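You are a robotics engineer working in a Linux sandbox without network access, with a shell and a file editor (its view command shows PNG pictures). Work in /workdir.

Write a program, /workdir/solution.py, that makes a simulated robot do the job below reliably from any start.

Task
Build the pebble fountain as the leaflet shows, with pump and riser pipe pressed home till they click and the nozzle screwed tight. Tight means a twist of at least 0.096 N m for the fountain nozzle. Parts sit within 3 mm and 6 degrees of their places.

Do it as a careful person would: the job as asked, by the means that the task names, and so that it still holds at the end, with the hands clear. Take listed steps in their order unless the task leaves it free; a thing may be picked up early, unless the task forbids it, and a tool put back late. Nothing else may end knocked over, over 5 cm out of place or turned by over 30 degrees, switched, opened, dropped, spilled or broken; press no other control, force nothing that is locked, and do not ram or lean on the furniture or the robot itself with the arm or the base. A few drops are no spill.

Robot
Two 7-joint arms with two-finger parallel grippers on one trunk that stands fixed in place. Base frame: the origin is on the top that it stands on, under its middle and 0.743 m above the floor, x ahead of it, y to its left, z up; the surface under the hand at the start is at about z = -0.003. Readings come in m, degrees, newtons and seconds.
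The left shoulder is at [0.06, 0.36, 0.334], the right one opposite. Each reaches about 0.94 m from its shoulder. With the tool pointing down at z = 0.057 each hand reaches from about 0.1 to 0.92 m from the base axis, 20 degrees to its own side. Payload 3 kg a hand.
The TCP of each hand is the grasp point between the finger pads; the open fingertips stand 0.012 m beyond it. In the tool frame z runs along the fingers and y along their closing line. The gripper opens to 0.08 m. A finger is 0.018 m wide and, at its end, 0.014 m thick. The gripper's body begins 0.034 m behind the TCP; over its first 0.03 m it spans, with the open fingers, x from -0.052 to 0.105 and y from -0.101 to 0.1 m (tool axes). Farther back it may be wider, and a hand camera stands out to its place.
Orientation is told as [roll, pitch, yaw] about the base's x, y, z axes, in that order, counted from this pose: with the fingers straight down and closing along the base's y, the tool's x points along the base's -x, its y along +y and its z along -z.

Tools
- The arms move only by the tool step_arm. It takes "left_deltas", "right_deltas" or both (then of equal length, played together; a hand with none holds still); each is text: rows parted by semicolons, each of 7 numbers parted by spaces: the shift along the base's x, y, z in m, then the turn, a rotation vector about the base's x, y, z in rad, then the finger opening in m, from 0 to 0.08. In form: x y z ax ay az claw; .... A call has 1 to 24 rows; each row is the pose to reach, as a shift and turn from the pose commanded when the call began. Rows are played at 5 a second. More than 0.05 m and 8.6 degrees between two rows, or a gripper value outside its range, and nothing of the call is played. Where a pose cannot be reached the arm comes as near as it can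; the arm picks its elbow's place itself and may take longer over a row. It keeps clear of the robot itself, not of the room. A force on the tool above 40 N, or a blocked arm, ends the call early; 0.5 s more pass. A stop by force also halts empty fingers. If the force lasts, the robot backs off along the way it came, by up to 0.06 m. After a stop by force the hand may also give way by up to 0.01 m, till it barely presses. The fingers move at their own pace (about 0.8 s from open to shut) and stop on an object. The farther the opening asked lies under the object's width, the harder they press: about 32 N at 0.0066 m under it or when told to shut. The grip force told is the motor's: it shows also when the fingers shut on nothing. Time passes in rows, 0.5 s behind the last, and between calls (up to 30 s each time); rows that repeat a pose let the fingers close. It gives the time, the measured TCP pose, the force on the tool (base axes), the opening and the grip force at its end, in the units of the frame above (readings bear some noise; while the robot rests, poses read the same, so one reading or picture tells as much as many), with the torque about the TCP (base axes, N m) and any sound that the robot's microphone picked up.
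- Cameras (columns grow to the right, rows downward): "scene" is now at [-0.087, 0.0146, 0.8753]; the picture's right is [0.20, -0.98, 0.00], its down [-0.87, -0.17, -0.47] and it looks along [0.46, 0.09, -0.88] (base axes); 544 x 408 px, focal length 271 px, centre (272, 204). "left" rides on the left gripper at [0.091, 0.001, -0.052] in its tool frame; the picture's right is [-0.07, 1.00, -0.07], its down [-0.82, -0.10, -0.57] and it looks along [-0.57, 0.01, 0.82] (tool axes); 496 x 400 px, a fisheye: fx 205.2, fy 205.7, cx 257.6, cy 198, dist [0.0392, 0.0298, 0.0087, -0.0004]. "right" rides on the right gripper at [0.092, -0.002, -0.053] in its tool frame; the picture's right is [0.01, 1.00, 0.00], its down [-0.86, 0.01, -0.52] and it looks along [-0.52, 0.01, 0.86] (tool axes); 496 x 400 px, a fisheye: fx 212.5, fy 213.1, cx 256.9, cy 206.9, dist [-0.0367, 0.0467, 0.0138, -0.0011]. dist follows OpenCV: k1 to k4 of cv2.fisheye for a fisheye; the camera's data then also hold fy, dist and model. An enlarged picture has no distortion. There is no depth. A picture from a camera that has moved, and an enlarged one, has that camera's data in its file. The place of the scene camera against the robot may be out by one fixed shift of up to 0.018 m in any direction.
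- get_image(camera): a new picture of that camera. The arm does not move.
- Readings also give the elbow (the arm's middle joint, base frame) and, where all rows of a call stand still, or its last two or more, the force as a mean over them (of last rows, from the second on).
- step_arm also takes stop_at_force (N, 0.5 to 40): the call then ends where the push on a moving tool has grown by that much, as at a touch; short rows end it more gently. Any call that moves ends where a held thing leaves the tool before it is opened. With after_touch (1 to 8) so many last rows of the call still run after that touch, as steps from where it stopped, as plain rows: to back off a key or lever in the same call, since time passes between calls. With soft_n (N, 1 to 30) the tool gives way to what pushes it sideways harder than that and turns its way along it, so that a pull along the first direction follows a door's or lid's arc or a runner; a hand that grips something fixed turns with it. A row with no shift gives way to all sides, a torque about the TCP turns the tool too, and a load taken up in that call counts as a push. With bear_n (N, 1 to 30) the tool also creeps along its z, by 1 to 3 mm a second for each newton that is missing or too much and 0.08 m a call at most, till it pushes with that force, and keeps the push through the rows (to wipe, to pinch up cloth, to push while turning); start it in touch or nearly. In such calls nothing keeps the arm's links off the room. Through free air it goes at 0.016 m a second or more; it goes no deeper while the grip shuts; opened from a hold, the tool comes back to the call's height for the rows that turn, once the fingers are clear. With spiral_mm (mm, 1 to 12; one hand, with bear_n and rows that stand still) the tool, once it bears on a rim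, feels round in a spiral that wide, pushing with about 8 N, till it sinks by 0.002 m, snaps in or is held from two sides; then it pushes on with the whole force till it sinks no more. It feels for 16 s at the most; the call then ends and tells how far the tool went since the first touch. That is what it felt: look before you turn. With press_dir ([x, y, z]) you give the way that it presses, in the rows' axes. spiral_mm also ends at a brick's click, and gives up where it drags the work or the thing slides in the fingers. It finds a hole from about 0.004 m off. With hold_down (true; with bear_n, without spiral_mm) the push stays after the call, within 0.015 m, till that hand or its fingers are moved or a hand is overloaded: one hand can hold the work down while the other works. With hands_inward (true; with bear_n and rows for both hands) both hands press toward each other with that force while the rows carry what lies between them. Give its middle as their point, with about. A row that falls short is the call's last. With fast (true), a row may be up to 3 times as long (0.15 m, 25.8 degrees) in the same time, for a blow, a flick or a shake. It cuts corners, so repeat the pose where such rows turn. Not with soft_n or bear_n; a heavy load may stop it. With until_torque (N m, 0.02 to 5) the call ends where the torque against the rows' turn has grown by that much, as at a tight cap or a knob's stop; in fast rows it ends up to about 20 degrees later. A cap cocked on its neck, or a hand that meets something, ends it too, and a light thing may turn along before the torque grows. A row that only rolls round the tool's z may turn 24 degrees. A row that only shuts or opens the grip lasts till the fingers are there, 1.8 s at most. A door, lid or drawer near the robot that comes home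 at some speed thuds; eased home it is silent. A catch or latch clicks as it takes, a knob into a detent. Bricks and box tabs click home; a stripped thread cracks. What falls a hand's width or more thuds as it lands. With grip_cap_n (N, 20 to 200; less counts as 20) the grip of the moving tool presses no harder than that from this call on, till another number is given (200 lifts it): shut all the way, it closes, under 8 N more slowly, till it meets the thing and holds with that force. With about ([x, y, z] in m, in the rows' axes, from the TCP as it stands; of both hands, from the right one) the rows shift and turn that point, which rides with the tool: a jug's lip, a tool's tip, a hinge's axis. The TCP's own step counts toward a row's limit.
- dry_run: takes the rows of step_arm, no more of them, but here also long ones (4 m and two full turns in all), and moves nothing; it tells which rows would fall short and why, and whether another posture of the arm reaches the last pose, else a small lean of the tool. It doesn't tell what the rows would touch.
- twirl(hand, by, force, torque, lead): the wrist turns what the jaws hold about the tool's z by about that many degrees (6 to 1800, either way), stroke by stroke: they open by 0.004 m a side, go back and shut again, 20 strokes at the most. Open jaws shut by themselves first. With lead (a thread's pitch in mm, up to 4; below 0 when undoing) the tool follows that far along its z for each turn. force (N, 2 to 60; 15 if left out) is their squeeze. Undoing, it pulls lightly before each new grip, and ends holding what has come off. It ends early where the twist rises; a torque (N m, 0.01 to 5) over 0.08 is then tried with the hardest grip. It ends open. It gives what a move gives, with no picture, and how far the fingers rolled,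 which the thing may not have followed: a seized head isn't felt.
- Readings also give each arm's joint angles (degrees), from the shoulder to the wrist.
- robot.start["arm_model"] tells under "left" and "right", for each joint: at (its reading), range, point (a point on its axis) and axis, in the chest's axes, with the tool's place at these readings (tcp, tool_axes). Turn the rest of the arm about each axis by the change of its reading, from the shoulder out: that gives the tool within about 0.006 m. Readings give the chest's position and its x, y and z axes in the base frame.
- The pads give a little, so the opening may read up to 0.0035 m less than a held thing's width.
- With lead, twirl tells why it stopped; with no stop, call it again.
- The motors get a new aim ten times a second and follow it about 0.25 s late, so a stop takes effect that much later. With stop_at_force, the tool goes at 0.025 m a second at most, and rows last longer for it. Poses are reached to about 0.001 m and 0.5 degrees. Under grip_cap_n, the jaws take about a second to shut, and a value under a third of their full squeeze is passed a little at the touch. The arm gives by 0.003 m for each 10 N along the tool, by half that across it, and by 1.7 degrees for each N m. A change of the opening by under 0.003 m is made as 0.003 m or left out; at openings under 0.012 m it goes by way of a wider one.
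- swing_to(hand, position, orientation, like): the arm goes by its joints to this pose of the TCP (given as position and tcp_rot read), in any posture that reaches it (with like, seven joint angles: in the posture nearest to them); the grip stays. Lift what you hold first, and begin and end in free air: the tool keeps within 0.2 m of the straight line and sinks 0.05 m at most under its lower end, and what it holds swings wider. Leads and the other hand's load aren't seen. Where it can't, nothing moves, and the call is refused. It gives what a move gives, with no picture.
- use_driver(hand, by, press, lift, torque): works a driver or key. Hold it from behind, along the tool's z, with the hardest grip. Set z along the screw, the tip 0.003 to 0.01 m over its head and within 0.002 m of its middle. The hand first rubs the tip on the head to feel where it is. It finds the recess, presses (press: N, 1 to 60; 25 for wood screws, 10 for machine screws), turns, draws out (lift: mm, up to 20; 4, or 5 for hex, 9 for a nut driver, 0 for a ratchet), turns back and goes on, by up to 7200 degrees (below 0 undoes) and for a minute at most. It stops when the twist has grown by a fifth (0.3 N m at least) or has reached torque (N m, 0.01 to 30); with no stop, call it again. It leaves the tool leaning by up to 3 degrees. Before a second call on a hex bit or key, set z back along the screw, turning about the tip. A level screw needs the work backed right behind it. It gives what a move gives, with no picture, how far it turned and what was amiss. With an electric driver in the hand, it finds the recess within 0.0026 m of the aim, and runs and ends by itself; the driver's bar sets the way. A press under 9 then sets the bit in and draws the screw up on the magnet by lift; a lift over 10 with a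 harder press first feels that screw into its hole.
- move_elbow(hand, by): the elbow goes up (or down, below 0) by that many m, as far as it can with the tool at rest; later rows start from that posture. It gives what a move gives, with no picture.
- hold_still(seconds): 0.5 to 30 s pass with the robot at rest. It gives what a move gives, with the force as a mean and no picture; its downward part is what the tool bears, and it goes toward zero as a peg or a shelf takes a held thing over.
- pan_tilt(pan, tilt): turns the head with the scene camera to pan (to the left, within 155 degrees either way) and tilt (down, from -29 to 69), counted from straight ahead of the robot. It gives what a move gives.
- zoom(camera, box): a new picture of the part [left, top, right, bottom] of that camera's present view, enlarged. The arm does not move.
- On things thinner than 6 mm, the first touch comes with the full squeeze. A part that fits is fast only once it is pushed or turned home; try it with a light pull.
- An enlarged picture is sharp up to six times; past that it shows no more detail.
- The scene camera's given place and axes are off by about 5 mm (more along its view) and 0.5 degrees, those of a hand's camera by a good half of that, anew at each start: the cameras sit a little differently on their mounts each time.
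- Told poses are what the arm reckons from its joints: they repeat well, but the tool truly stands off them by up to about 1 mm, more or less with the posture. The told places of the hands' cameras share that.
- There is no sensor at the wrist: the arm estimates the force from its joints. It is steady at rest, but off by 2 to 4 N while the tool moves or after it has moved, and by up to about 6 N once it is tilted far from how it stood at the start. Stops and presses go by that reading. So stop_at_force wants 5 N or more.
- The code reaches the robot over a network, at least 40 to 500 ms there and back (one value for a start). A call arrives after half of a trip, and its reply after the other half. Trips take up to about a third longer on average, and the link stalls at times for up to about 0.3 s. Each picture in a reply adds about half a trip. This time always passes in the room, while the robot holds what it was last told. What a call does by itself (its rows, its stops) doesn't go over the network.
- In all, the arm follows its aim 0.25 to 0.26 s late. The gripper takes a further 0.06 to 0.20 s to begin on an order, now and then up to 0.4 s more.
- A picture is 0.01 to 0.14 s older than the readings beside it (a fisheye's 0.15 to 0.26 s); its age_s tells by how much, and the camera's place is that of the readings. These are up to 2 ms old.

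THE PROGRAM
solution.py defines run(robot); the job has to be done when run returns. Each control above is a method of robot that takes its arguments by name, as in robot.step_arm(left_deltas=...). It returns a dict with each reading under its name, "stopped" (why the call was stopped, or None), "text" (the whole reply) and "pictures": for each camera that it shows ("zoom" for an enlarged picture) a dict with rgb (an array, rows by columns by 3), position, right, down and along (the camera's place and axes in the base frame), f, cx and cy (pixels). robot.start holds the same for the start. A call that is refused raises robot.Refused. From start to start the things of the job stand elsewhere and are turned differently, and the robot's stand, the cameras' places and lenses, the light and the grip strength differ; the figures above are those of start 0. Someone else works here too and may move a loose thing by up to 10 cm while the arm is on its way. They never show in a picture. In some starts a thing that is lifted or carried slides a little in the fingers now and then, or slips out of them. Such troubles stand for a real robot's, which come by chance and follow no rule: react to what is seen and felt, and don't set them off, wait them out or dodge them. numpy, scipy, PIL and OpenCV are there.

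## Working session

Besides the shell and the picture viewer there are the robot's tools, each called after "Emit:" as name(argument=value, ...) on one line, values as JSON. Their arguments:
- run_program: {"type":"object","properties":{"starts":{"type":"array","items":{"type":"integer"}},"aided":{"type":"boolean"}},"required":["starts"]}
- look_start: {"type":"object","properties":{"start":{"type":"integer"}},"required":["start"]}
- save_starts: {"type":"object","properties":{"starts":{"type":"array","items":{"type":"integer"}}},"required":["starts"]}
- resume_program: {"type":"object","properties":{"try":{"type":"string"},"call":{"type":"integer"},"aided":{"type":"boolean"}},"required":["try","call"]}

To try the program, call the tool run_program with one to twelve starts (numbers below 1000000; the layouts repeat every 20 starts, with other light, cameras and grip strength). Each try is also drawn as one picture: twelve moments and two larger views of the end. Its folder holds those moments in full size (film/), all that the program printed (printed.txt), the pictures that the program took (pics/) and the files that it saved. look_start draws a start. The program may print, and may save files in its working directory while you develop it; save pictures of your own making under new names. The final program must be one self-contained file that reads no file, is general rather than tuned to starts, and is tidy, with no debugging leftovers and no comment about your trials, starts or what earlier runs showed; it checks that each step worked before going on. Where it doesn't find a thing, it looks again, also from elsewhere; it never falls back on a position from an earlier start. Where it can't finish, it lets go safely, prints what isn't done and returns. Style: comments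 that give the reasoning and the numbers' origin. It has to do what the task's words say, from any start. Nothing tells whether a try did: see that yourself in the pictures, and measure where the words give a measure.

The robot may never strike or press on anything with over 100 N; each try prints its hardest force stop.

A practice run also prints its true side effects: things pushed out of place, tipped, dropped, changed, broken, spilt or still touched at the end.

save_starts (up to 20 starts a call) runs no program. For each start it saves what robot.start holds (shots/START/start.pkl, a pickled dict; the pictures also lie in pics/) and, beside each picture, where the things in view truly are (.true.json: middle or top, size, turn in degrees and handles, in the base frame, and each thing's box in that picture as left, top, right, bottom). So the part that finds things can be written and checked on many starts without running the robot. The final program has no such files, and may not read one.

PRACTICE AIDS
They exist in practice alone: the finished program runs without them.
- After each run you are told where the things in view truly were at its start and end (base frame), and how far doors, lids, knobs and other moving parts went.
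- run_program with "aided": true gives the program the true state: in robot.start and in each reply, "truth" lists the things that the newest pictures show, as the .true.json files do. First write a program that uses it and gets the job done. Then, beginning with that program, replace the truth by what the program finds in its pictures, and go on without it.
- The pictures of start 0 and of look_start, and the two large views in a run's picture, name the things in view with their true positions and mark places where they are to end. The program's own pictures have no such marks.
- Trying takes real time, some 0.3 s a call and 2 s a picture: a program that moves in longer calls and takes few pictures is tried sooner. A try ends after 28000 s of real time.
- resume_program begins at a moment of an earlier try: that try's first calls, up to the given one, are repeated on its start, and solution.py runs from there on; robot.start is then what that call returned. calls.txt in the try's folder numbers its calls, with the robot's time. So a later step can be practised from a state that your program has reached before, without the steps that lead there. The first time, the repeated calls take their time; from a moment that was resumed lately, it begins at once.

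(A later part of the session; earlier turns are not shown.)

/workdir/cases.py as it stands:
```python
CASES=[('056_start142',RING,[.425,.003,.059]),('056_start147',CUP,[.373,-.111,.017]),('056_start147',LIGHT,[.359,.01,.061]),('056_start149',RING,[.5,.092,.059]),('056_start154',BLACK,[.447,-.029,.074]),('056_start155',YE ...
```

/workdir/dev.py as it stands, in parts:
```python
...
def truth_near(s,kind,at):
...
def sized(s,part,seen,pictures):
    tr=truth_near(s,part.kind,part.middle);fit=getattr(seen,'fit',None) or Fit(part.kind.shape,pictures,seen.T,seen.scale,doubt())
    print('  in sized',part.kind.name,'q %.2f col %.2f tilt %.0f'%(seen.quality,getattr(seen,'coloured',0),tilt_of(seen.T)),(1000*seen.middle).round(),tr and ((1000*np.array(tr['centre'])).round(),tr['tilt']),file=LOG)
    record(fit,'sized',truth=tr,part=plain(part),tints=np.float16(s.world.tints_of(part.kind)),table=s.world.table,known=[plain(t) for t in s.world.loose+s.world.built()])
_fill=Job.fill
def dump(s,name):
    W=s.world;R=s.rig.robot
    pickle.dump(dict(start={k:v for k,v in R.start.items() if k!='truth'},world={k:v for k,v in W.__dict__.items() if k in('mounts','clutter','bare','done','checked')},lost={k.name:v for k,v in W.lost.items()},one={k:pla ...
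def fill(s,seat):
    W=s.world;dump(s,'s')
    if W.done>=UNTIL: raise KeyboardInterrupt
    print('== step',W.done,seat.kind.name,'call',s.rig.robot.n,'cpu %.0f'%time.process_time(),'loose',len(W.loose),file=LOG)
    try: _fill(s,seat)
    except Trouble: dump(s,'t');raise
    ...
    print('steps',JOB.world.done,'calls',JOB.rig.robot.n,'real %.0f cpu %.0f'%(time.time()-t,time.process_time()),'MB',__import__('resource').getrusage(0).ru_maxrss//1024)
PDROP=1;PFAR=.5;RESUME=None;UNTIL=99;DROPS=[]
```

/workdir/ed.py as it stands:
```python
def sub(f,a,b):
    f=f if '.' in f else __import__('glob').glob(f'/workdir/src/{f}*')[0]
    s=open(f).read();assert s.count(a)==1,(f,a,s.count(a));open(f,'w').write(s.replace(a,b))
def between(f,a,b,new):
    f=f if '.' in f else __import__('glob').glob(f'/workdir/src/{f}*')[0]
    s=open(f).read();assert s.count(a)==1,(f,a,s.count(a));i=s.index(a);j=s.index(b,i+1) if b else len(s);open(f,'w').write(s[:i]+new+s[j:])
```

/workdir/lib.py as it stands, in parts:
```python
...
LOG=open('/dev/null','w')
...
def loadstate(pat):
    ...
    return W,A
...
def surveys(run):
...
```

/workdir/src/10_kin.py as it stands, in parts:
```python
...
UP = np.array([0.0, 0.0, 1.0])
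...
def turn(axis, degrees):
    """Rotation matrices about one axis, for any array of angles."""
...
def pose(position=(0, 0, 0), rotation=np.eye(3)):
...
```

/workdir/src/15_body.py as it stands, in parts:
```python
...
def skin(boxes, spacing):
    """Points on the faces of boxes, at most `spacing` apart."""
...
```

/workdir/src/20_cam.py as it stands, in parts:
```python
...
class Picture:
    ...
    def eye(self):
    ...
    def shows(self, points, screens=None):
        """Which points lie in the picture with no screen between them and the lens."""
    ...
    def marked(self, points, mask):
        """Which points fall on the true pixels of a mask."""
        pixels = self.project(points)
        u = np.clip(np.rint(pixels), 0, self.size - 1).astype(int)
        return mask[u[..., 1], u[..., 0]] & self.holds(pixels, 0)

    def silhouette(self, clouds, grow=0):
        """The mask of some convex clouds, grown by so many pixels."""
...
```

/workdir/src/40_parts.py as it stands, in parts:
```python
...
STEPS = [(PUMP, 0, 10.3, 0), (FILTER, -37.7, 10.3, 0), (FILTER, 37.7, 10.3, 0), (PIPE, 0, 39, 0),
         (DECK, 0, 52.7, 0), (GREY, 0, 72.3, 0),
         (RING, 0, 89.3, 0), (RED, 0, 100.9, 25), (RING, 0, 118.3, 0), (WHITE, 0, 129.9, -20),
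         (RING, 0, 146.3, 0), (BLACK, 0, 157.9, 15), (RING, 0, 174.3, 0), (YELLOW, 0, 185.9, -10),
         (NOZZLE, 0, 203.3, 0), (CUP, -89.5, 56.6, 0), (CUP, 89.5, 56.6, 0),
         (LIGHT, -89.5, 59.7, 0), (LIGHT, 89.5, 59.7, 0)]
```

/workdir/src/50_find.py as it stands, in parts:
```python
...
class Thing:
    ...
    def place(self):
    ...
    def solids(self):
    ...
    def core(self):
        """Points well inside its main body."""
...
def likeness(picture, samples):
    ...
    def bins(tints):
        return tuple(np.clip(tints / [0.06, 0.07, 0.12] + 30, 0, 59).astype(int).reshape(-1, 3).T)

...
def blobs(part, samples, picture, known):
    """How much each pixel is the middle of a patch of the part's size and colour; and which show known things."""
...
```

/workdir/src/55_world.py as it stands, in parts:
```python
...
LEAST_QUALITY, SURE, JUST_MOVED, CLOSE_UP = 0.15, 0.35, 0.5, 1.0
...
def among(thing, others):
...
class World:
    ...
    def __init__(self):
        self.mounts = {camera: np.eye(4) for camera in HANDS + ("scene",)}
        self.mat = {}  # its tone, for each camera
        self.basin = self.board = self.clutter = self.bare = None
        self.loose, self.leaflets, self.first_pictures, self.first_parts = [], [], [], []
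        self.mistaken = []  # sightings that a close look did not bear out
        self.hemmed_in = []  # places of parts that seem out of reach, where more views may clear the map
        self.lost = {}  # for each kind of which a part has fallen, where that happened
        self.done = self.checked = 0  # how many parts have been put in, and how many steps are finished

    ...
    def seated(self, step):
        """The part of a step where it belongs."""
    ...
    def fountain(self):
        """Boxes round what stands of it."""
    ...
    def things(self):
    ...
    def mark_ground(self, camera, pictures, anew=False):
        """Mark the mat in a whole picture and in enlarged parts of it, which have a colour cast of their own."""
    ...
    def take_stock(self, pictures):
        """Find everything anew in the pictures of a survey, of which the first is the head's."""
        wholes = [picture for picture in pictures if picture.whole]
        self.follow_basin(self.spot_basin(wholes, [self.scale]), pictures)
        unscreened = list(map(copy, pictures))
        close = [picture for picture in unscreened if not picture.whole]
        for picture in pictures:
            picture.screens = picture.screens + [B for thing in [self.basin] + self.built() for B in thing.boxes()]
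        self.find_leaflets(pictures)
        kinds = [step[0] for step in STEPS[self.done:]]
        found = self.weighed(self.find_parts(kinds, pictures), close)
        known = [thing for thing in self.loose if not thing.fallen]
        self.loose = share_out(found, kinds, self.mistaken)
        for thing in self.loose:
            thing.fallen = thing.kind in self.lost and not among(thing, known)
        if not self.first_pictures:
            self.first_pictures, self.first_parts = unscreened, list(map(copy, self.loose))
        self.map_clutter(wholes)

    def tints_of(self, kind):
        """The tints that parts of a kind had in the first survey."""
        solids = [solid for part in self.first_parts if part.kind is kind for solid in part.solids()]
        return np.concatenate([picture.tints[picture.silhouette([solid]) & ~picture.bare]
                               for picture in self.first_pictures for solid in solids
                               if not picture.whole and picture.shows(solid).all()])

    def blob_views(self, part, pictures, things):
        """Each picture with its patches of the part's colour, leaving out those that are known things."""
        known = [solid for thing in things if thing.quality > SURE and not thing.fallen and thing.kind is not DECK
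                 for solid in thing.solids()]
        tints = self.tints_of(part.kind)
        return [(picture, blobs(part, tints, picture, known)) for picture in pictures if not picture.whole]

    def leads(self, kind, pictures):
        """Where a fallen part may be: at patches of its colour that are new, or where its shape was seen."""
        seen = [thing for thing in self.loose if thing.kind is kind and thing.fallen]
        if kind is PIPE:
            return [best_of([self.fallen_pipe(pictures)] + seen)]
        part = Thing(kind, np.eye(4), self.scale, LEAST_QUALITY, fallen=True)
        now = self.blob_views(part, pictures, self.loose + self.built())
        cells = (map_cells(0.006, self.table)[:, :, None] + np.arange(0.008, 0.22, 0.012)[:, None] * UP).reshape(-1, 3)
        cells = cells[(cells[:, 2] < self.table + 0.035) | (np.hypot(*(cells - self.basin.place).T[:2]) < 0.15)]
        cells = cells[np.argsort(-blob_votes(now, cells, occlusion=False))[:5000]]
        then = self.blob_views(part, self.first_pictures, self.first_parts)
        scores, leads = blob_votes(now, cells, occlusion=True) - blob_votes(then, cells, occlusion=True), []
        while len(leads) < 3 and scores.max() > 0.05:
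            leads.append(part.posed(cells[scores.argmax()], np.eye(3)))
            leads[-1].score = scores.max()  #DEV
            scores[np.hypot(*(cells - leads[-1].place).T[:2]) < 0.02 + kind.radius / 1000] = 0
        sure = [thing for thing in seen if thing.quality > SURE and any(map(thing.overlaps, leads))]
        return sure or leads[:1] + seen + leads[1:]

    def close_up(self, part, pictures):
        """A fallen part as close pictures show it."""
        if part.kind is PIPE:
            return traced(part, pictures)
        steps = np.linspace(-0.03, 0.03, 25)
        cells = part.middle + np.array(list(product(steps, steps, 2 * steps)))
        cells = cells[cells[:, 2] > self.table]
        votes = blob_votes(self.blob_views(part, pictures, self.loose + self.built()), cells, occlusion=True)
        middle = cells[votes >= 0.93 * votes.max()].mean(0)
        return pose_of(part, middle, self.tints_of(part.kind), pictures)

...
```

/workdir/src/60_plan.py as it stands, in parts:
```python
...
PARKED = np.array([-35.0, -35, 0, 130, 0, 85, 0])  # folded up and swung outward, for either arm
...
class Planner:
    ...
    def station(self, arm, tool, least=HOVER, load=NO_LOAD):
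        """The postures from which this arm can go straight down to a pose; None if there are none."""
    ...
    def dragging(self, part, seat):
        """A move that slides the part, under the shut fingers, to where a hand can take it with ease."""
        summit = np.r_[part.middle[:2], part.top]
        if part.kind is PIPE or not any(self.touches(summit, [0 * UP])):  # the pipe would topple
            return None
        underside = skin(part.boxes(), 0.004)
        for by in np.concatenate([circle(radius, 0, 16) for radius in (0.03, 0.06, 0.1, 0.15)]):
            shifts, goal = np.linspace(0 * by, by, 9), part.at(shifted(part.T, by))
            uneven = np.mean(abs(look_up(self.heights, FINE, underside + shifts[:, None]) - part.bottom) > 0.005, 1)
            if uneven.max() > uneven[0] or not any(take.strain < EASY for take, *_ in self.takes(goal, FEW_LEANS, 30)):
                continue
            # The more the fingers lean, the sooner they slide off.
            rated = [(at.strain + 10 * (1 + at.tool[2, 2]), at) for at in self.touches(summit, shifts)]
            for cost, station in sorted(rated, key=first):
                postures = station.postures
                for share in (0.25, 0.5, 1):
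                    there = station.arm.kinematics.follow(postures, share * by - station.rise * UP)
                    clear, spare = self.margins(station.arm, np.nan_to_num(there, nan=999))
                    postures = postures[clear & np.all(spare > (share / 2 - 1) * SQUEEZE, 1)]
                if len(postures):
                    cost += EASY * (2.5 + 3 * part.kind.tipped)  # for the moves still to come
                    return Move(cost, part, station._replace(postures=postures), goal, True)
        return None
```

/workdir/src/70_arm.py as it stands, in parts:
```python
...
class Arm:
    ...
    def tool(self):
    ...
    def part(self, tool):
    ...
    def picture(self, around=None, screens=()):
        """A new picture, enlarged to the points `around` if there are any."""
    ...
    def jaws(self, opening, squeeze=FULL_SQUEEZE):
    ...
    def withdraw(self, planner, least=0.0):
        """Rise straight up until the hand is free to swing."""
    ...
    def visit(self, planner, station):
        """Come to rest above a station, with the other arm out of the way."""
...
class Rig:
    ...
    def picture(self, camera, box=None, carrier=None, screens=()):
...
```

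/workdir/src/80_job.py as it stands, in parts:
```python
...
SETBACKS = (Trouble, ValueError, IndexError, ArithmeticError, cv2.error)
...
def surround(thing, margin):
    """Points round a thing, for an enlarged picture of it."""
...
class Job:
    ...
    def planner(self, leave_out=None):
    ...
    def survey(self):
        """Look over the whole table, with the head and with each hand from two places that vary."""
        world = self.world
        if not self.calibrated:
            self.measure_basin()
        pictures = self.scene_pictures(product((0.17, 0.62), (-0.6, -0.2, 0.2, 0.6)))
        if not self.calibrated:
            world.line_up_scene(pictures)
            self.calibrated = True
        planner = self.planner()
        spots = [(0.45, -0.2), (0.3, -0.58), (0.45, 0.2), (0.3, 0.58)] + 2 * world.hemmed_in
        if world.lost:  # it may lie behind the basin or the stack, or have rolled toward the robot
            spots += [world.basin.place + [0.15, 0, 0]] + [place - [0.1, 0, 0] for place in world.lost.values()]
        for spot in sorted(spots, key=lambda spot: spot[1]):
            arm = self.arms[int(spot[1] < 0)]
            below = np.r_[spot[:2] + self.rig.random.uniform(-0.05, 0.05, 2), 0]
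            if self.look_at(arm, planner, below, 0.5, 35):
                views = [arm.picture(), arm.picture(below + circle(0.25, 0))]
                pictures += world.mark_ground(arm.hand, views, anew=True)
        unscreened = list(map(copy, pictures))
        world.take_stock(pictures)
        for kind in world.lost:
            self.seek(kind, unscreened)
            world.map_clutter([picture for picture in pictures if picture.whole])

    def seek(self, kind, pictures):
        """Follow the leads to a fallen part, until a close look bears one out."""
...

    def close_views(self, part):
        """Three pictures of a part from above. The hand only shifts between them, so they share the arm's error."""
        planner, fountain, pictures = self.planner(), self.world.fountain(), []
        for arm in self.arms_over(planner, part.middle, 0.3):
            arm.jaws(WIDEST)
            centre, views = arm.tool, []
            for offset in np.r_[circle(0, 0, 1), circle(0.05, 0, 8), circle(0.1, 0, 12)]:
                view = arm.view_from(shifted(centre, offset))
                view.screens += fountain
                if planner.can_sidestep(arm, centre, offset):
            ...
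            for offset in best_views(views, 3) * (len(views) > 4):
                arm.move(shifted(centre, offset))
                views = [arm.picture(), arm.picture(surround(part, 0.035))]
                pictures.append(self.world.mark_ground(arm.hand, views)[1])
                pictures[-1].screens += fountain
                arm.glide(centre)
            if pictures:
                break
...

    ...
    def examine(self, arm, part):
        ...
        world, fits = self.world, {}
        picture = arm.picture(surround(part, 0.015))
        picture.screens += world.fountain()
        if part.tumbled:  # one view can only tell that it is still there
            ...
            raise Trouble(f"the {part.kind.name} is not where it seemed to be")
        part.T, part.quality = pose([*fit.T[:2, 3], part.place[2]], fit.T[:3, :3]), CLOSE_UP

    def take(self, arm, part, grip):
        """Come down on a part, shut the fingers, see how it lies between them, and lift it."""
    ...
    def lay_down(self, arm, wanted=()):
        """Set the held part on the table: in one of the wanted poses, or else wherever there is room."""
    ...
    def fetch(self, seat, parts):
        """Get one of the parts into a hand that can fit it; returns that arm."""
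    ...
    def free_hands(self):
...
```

```bash
cd /workdir && cat > tmp/e.py <<'E'
exec(open('ed.py').read())
sub('60','3 * part.kind.tipped','3 * part.tumbled')
sub('80','''        unscreened = list(map(copy, pictures))
        world.take_stock''','''        world.take_stock''')
sub('80','self.seek(kind, unscreened)','self.seek(kind, pictures)')
sub('dev.py','''PDROP=1;''','''def scatter(s):
    W=s.world;rng=np.random.default_rng(int(1e7*abs(W.basin.place[0])));res=[]
    seat=lambda k:W.seated(next(x for x in STEPS[W.done:] if x[0] is k))
    pool=[k for k in dict.fromkeys(x[0] for x in STEPS[W.done:]) if k.name not in SKIP];pool=[pool[i] for i in rng.permutation(len(pool))]
    for r in range(ROUNDS):
        kinds=pool[3*r:3*r+3];stale=False
        for k in kinds:
            try:
                if stale: s.free_hands();s.survey();stale=False
                arm=s.fetch(seat(k),[t for t in W.loose if t.kind is k]);pl=s.planner();arm.withdraw(pl);home=arm.tool[:3,3]
                for _ in range(60):
                    a=rng.uniform(0,7);to=(W.basin.place+rng.uniform(.05,.13)*np.r_[np.cos(a),np.sin(a),0]) if rng.random()<.5 else home+rng.uniform(0,.6)*(W.basin.place-home)
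                    to[2]=max(.2,max(t.top for t in W.things())+.06);a=rng.uniform(0,7)
                    st=pl.station(arm,pose(to,turn(UP,rng.uniform(0,360))@turn([np.cos(a),np.sin(a),0],rng.uniform(0,MAXT))@arm.tool[:3,:3]),0,arm.load)
                    if st and st.strain<5 and st.tool[2,2]<-.4: arm.visit(pl,st);break
                arm.held=None;arm.jaws(.08);W.lost[k]=arm.tool[:3,3]
            except SETBACKS as e: print('!! pre',k.name,e if isinstance(e,Trouble) else 'CRASH '+traceback.format_exc()[-600:],file=LOG);stale=True
        stale=True
        for k in kinds:
            ok=False
            for tries in range(3):
                try:
                    if stale: s.free_hands();dump(s,'u');s.survey();stale=False
                    dump(s,'s');parts=[t for t in W.loose if t.kind is k];print('== step',W.done,k.name,'call',s.rig.robot.n,'cpu %.0f'%time.process_time(),file=LOG)
                    parts=[t for t in parts if t.fallen]
                    s.lay_down(s.fetch(seat(k),parts));p=W.loose[-1];p.fallen=False;W.lost.pop(k,None);[a for a in s.arms if abs(a.q-PARKED).max()>10][0].picture()
                    tr=truth_near(s,k,p.middle);ok='tilt%s'%(tr and tr['tilt']);break
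                except SETBACKS as e: print('!!',e if isinstance(e,Trouble) else 'CRASH '+traceback.format_exc()[-600:],file=LOG);stale=True
            if not ok: W.lost.pop(k,None)
            res.append('%s:%s/%d'%(k.name[:6],ok,tries));print('  in RESULT',res[-1],file=LOG)
    print(*res)
SKIP=('pipe','deck');ROUNDS=0;MAXT=80;PDROP=1;''')
sub('dev.py','''    if W.done>=UNTIL: raise KeyboardInterrupt''','''    if W.done>=(UNTIL[int(1e7*abs(W.basin.place[0]))%len(UNTIL)] if isinstance(UNTIL,list) else UNTIL):
        try: ROUNDS and scatter(s)
        except Exception: print(traceback.format_exc()[-700:])
        raise KeyboardInterrupt''')
E
./py tmp/e.py; cat > tmp/q.py <<'E'
exec(open('lib.py').read());exec(open('cases.py').read())
for run,k,at in CASES:
    W0,pics,n=surveys(run);last=max(int(os.path.basename(f)[1:-4]) for f in glob.glob(f'runs/{run}/s*.pkl'))
    W,A=loadstate(f'{run}/s{last}');W.first_parts=W0.loose;W.first_pictures=pics(0);P=pics(n-1)
    for t in W.loose: t.fallen=t.kind is k and not among(t,W0.loose)
    for p in P: p.screens=p.robot+W.fountain()
    t=time.time();L=W.leads(k,P);print(run,k.name,'%.1fs'%(time.time()-t),[('%.2f'%getattr(l,'score',0),(1000*(l.middle-at)).round().astype(int).tolist()) for l in L])
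E
timeout 500 ./py tmp/q.py
```

```text
Traceback (most recent call last):
  File "/workdir/tmp/q.py", line 7, in <module>
    t=time.time();L=W.leads(k,P);print(run,k.name,'%.1fs'%(time.time()-t),[('%.2f'%getattr(l,'score',0),(1000*(l.middle-at)).round().astype(int).tolist()) for l in L])
                    ~~~~~~~^^^^^
  File "src/55_world.py", line 238, in leads
    cells = cells[np.argsort(-blob_votes(now, cells, occlusion=False))[:5000]]
                              ~~~~~~~~~~^^^^^^^^^^^^^^^^^^^^^^^^^^^^^
  File "src/50_find.py", line 264, in blob_votes
    votes += tells * picture.marked(points, image)
                     ~~~~~~~~~~~~~~^^^^^^^^^^^^^^^
  File "src/20_cam.py", line 84, in marked
    return mask[u[..., 1], u[..., 0]] & self.holds(pixels, 0)
           ~~~~~~~~~~~~~~~~~~~~~~~~~~~^~~~~~~~~~~~~~~~~~~~~~~
TypeError: ufunc 'bitwise_and' not supported for the input types, and the inputs could not be safely coerced to any supported types according to the casting rule ''safe''
```

```bash
cd /workdir && cat > tmp/e.py <<'E'
exec(open('ed.py').read())
sub('20','u[..., 0]] & self.holds','u[..., 0]] * self.holds')
sub('20','"""Which points fall on the true pixels of a mask."""','"""A mask\'s values at the pixels of some points; nought outside the picture."""')
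E
./py tmp/e.py; cp tmp/q.py t12.py; timeout 500 ./py t12.py
```

```text
056_start142 ring 1.0s [('0.00', [-255, 80, -61])]
056_start147 cup 0.8s [('0.20', [-1, 1, -1]), ('0.10', [-61, 169, 59]), ('0.10', [-103, 163, 143])]
056_start147 tea light 0.9s [('0.14', [-233, -816, -57]), ('0.00', [0, 0, 1]), ('0.11', [475, 552, -45]), ('0.10', [-65, 78, 111])]
056_start149 ring 1.0s [('0.25', [-68, -10, 96]), ('0.00', [44, 6, -62]), ('0.23', [-2, 2, 0]), ('0.16', [-104, -16, 144])]Traceback (most recent call last):
  File "/workdir/t12.py", line 7, in <module>
    t=time.time();L=W.leads(k,P);print(run,k.name,'%.1fs'%(time.time()-t),[('%.2f'%getattr(l,'score',0),(1000*(l.middle-at)).round().astype(int).tolist()) for l in L])
                    ~~~~~~~^^^^^
  File "src/55_world.py", line 235, in leads
    now = self.blob_views(part, pictures, self.loose + self.built())
  File "src/55_world.py", line 226, in blob_views
    tints = self.tints_of(part.kind)
  File "src/55_world.py", line 218, in tints_of
    return np.concatenate([picture.tints[picture.silhouette([solid]) & ~picture.bare]
           ~~~~~~~~~~~~~~^^^^^^^^^^^^^^^^^^^^^^^^^^^^^^^^^^^^^^^^^^^^^^^^^^^^^^^^^^^^
                           for picture in self.first_pictures for solid in solids
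                           ^^^^^^^^^^^^^^^^^^^^^^^^^^^^^^^^^^^^^^^^^^^^^^^^^^^^^^
                           if not picture.whole and picture.shows(solid).all()])
                           ^^^^^^^^^^^^^^^^^^^^^^^^^^^^^^^^^^^^^^^^^^^^^^^^^^^^^
ValueError: need at least one array to concatenate
```

```bash
cd /workdir && cat > tmp/e.py <<'E'
exec(open('ed.py').read())
between('55','''    def tints_of(self''','''    def blob_views(''','''    def learn_tints(self, thing, pictures):
        """Keep a part's tints, to know it by in any pose if it should fall."""
        for picture in pictures:
            if picture.shows(thing.core()).all():
                tints = picture.tints[picture.silhouette(thing.solids()) & ~picture.bare]
                self.tints.setdefault(thing.kind, []).extend(tints[::1 + len(tints) // 1000])

''')
sub('55','''        tints = self.tints_of(part.kind)
        return [(picture, blobs(part, tints, picture, known)) for''','''        return [(picture, blobs(part, self.tints[part.kind], picture, known)) for''')
sub('55','self.tints_of(part.kind), pictures)','self.tints[part.kind], pictures)')
sub('55','''        self.mat = {}  # its tone, for each camera
''','''        self.mat = {}  # its tone, for each camera
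        self.tints = {}  # samples, for each kind
''')
sub('55','''and not among(thing, known)
''','''and not among(thing, known)
            if thing.quality > SURE and not self.first_pictures:
                self.learn_tints(thing, close)
''')
sub('55','''        part = Thing(kind, np.eye(4), self.scale, LEAST''','''        if kind not in self.tints:
            return seen
        part = Thing(kind, np.eye(4), self.scale, LEAST''')
sub('55','''        cells = cells[(cells[:, 2] < self.table + 0.035) | (np.hypot(*(cells - self.basin.place).T[:2]) < 0.15)]
''','''        reach = np.median(kind.halves) / 1000 + 0.004
        propped = cKDTree(skin(self.fountain(), 0.006)).query(cells, distance_upper_bound=reach)[0] < reach
        cells = cells[(cells[:, 2] < self.table + 0.035) | propped]
''')
sub('50','np.clip(tints / [0.06','np.clip(np.divide(tints, [0.06')
sub('50','0.07, 0.12] + 30','0.07, 0.12]) + 30')
sub('80','''        picture = arm.picture(surround(part, 0.015))
        picture.screens += world.fountain()''','''        picture = self.close_view(arm, part, 0.015)''')
sub('80','''        part.T, part.quality = pose([*fit.T[:2, 3], part.place[2]], fit.T[:3, :3]), CLOSE_UP
''','''        part.T, part.quality = pose([*fit.T[:2, 3], part.place[2]], fit.T[:3, :3]), CLOSE_UP
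        world.learn_tints(part, [picture])
''')
sub('80','''                views = [arm.picture(), arm.picture(surround(part, 0.035))]
                pictures.append(self.world.mark_ground(arm.hand, views)[1])
                pictures[-1].screens += fountain
''','''                pictures.append(self.close_view(arm, part, 0.035))
''')
sub('80','''    def close_views(self, part):''','''    def close_view(self, arm, part, margin):
        picture = self.world.mark_ground(arm.hand, [arm.picture(), arm.picture(surround(part, margin))])[1]
        picture.screens += self.world.fountain()
        return picture

    def close_views(self, part):''')
sub('dev.py','np.float16(s.world.tints_of(part.kind))','np.float16(s.world.tints.get(part.kind,0))')
sub('dev.py','mat=W.mat,','mat=W.mat,tints={k.name:np.float16(v) for k,v in W.tints.items()} if name!="s" else None,')
sub('t12.py','''    for p in P: p.screens''','''    for t in W0.loose:
        if t.quality>SURE: W.learn_tints(t,[p for p in W.first_pictures if not p.whole])
    for p in P: p.screens''')
E
./py tmp/e.py; timeout 500 ./py t12.py
```

```text
056_start142 ring 1.1s [('0.00', [-255, 80, -61])]
056_start147 cup 0.9s [('0.20', [-1, 1, -1]), ('0.12', [-43, 7, 59]), ('0.10', [-61, 169, 59])]
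056_start147 tea light 0.9s [('0.11', [-221, -804, -33]), ('0.00', [0, 0, 1]), ('0.10', [103, 144, -57]), ('0.09', [-107, -708, -45])]
056_start149 ring 1.0s [('0.00', [44, 6, -62])]
056_start154 black pebble 0.0s [('0.00', [-33, 145, -15])]
056_start155 yellow pebble 1.0s [('0.51', [-4, 0, 10]), ('0.00', [71, 95, -6]), ('0.17', [38, -36, -62]), ('0.07', [506, -510, -50])]
055_start171 yellow pebble 1.0s [('0.26', [-2, -10, -1]), ('0.00', [412, 185, 45]), ('0.17', [-8, 1094, -1]), ('0.16', [286, 1004, -1])]
```

```bash
cd /workdir && ls && wc -l src/*.py dev.py
```

```text
base0.py
body.py
bodyfit.py
build.sh
cases.py
chk.py
dev.py
dims.py
e1.py
e2.py
e3.py
e4.py
e5.py
e6.py
ed.py
exp.sh
exp_common.py
fm.py
learn.py
learn2.py
lg.sh
lib.py
mont.py
opts.py
pics
py
runs
shots
slips.py
solution.py
src
src.bak1
src.bak2
src.bak3
src.bak4
src.bak5
src.bak6
stand.py
start0
t1.py
t10.py
t11.py
t12.py
t2.py
t3.py
t4.py
t5.py
t6.py
t7.py
t8.py
t9.py
tips.py
tmp
truth.py
vf.py
why.sh
   206 src/10_kin.py
   110 src/15_body.py
   103 src/20_cam.py
   176 src/30_fit.py
   112 src/40_parts.py
   385 src/50_find.py
   365 src/55_world.py
   409 src/60_plan.py
   214 src/70_arm.py
   668 src/80_job.py
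   136 dev.py
  2884 total
```

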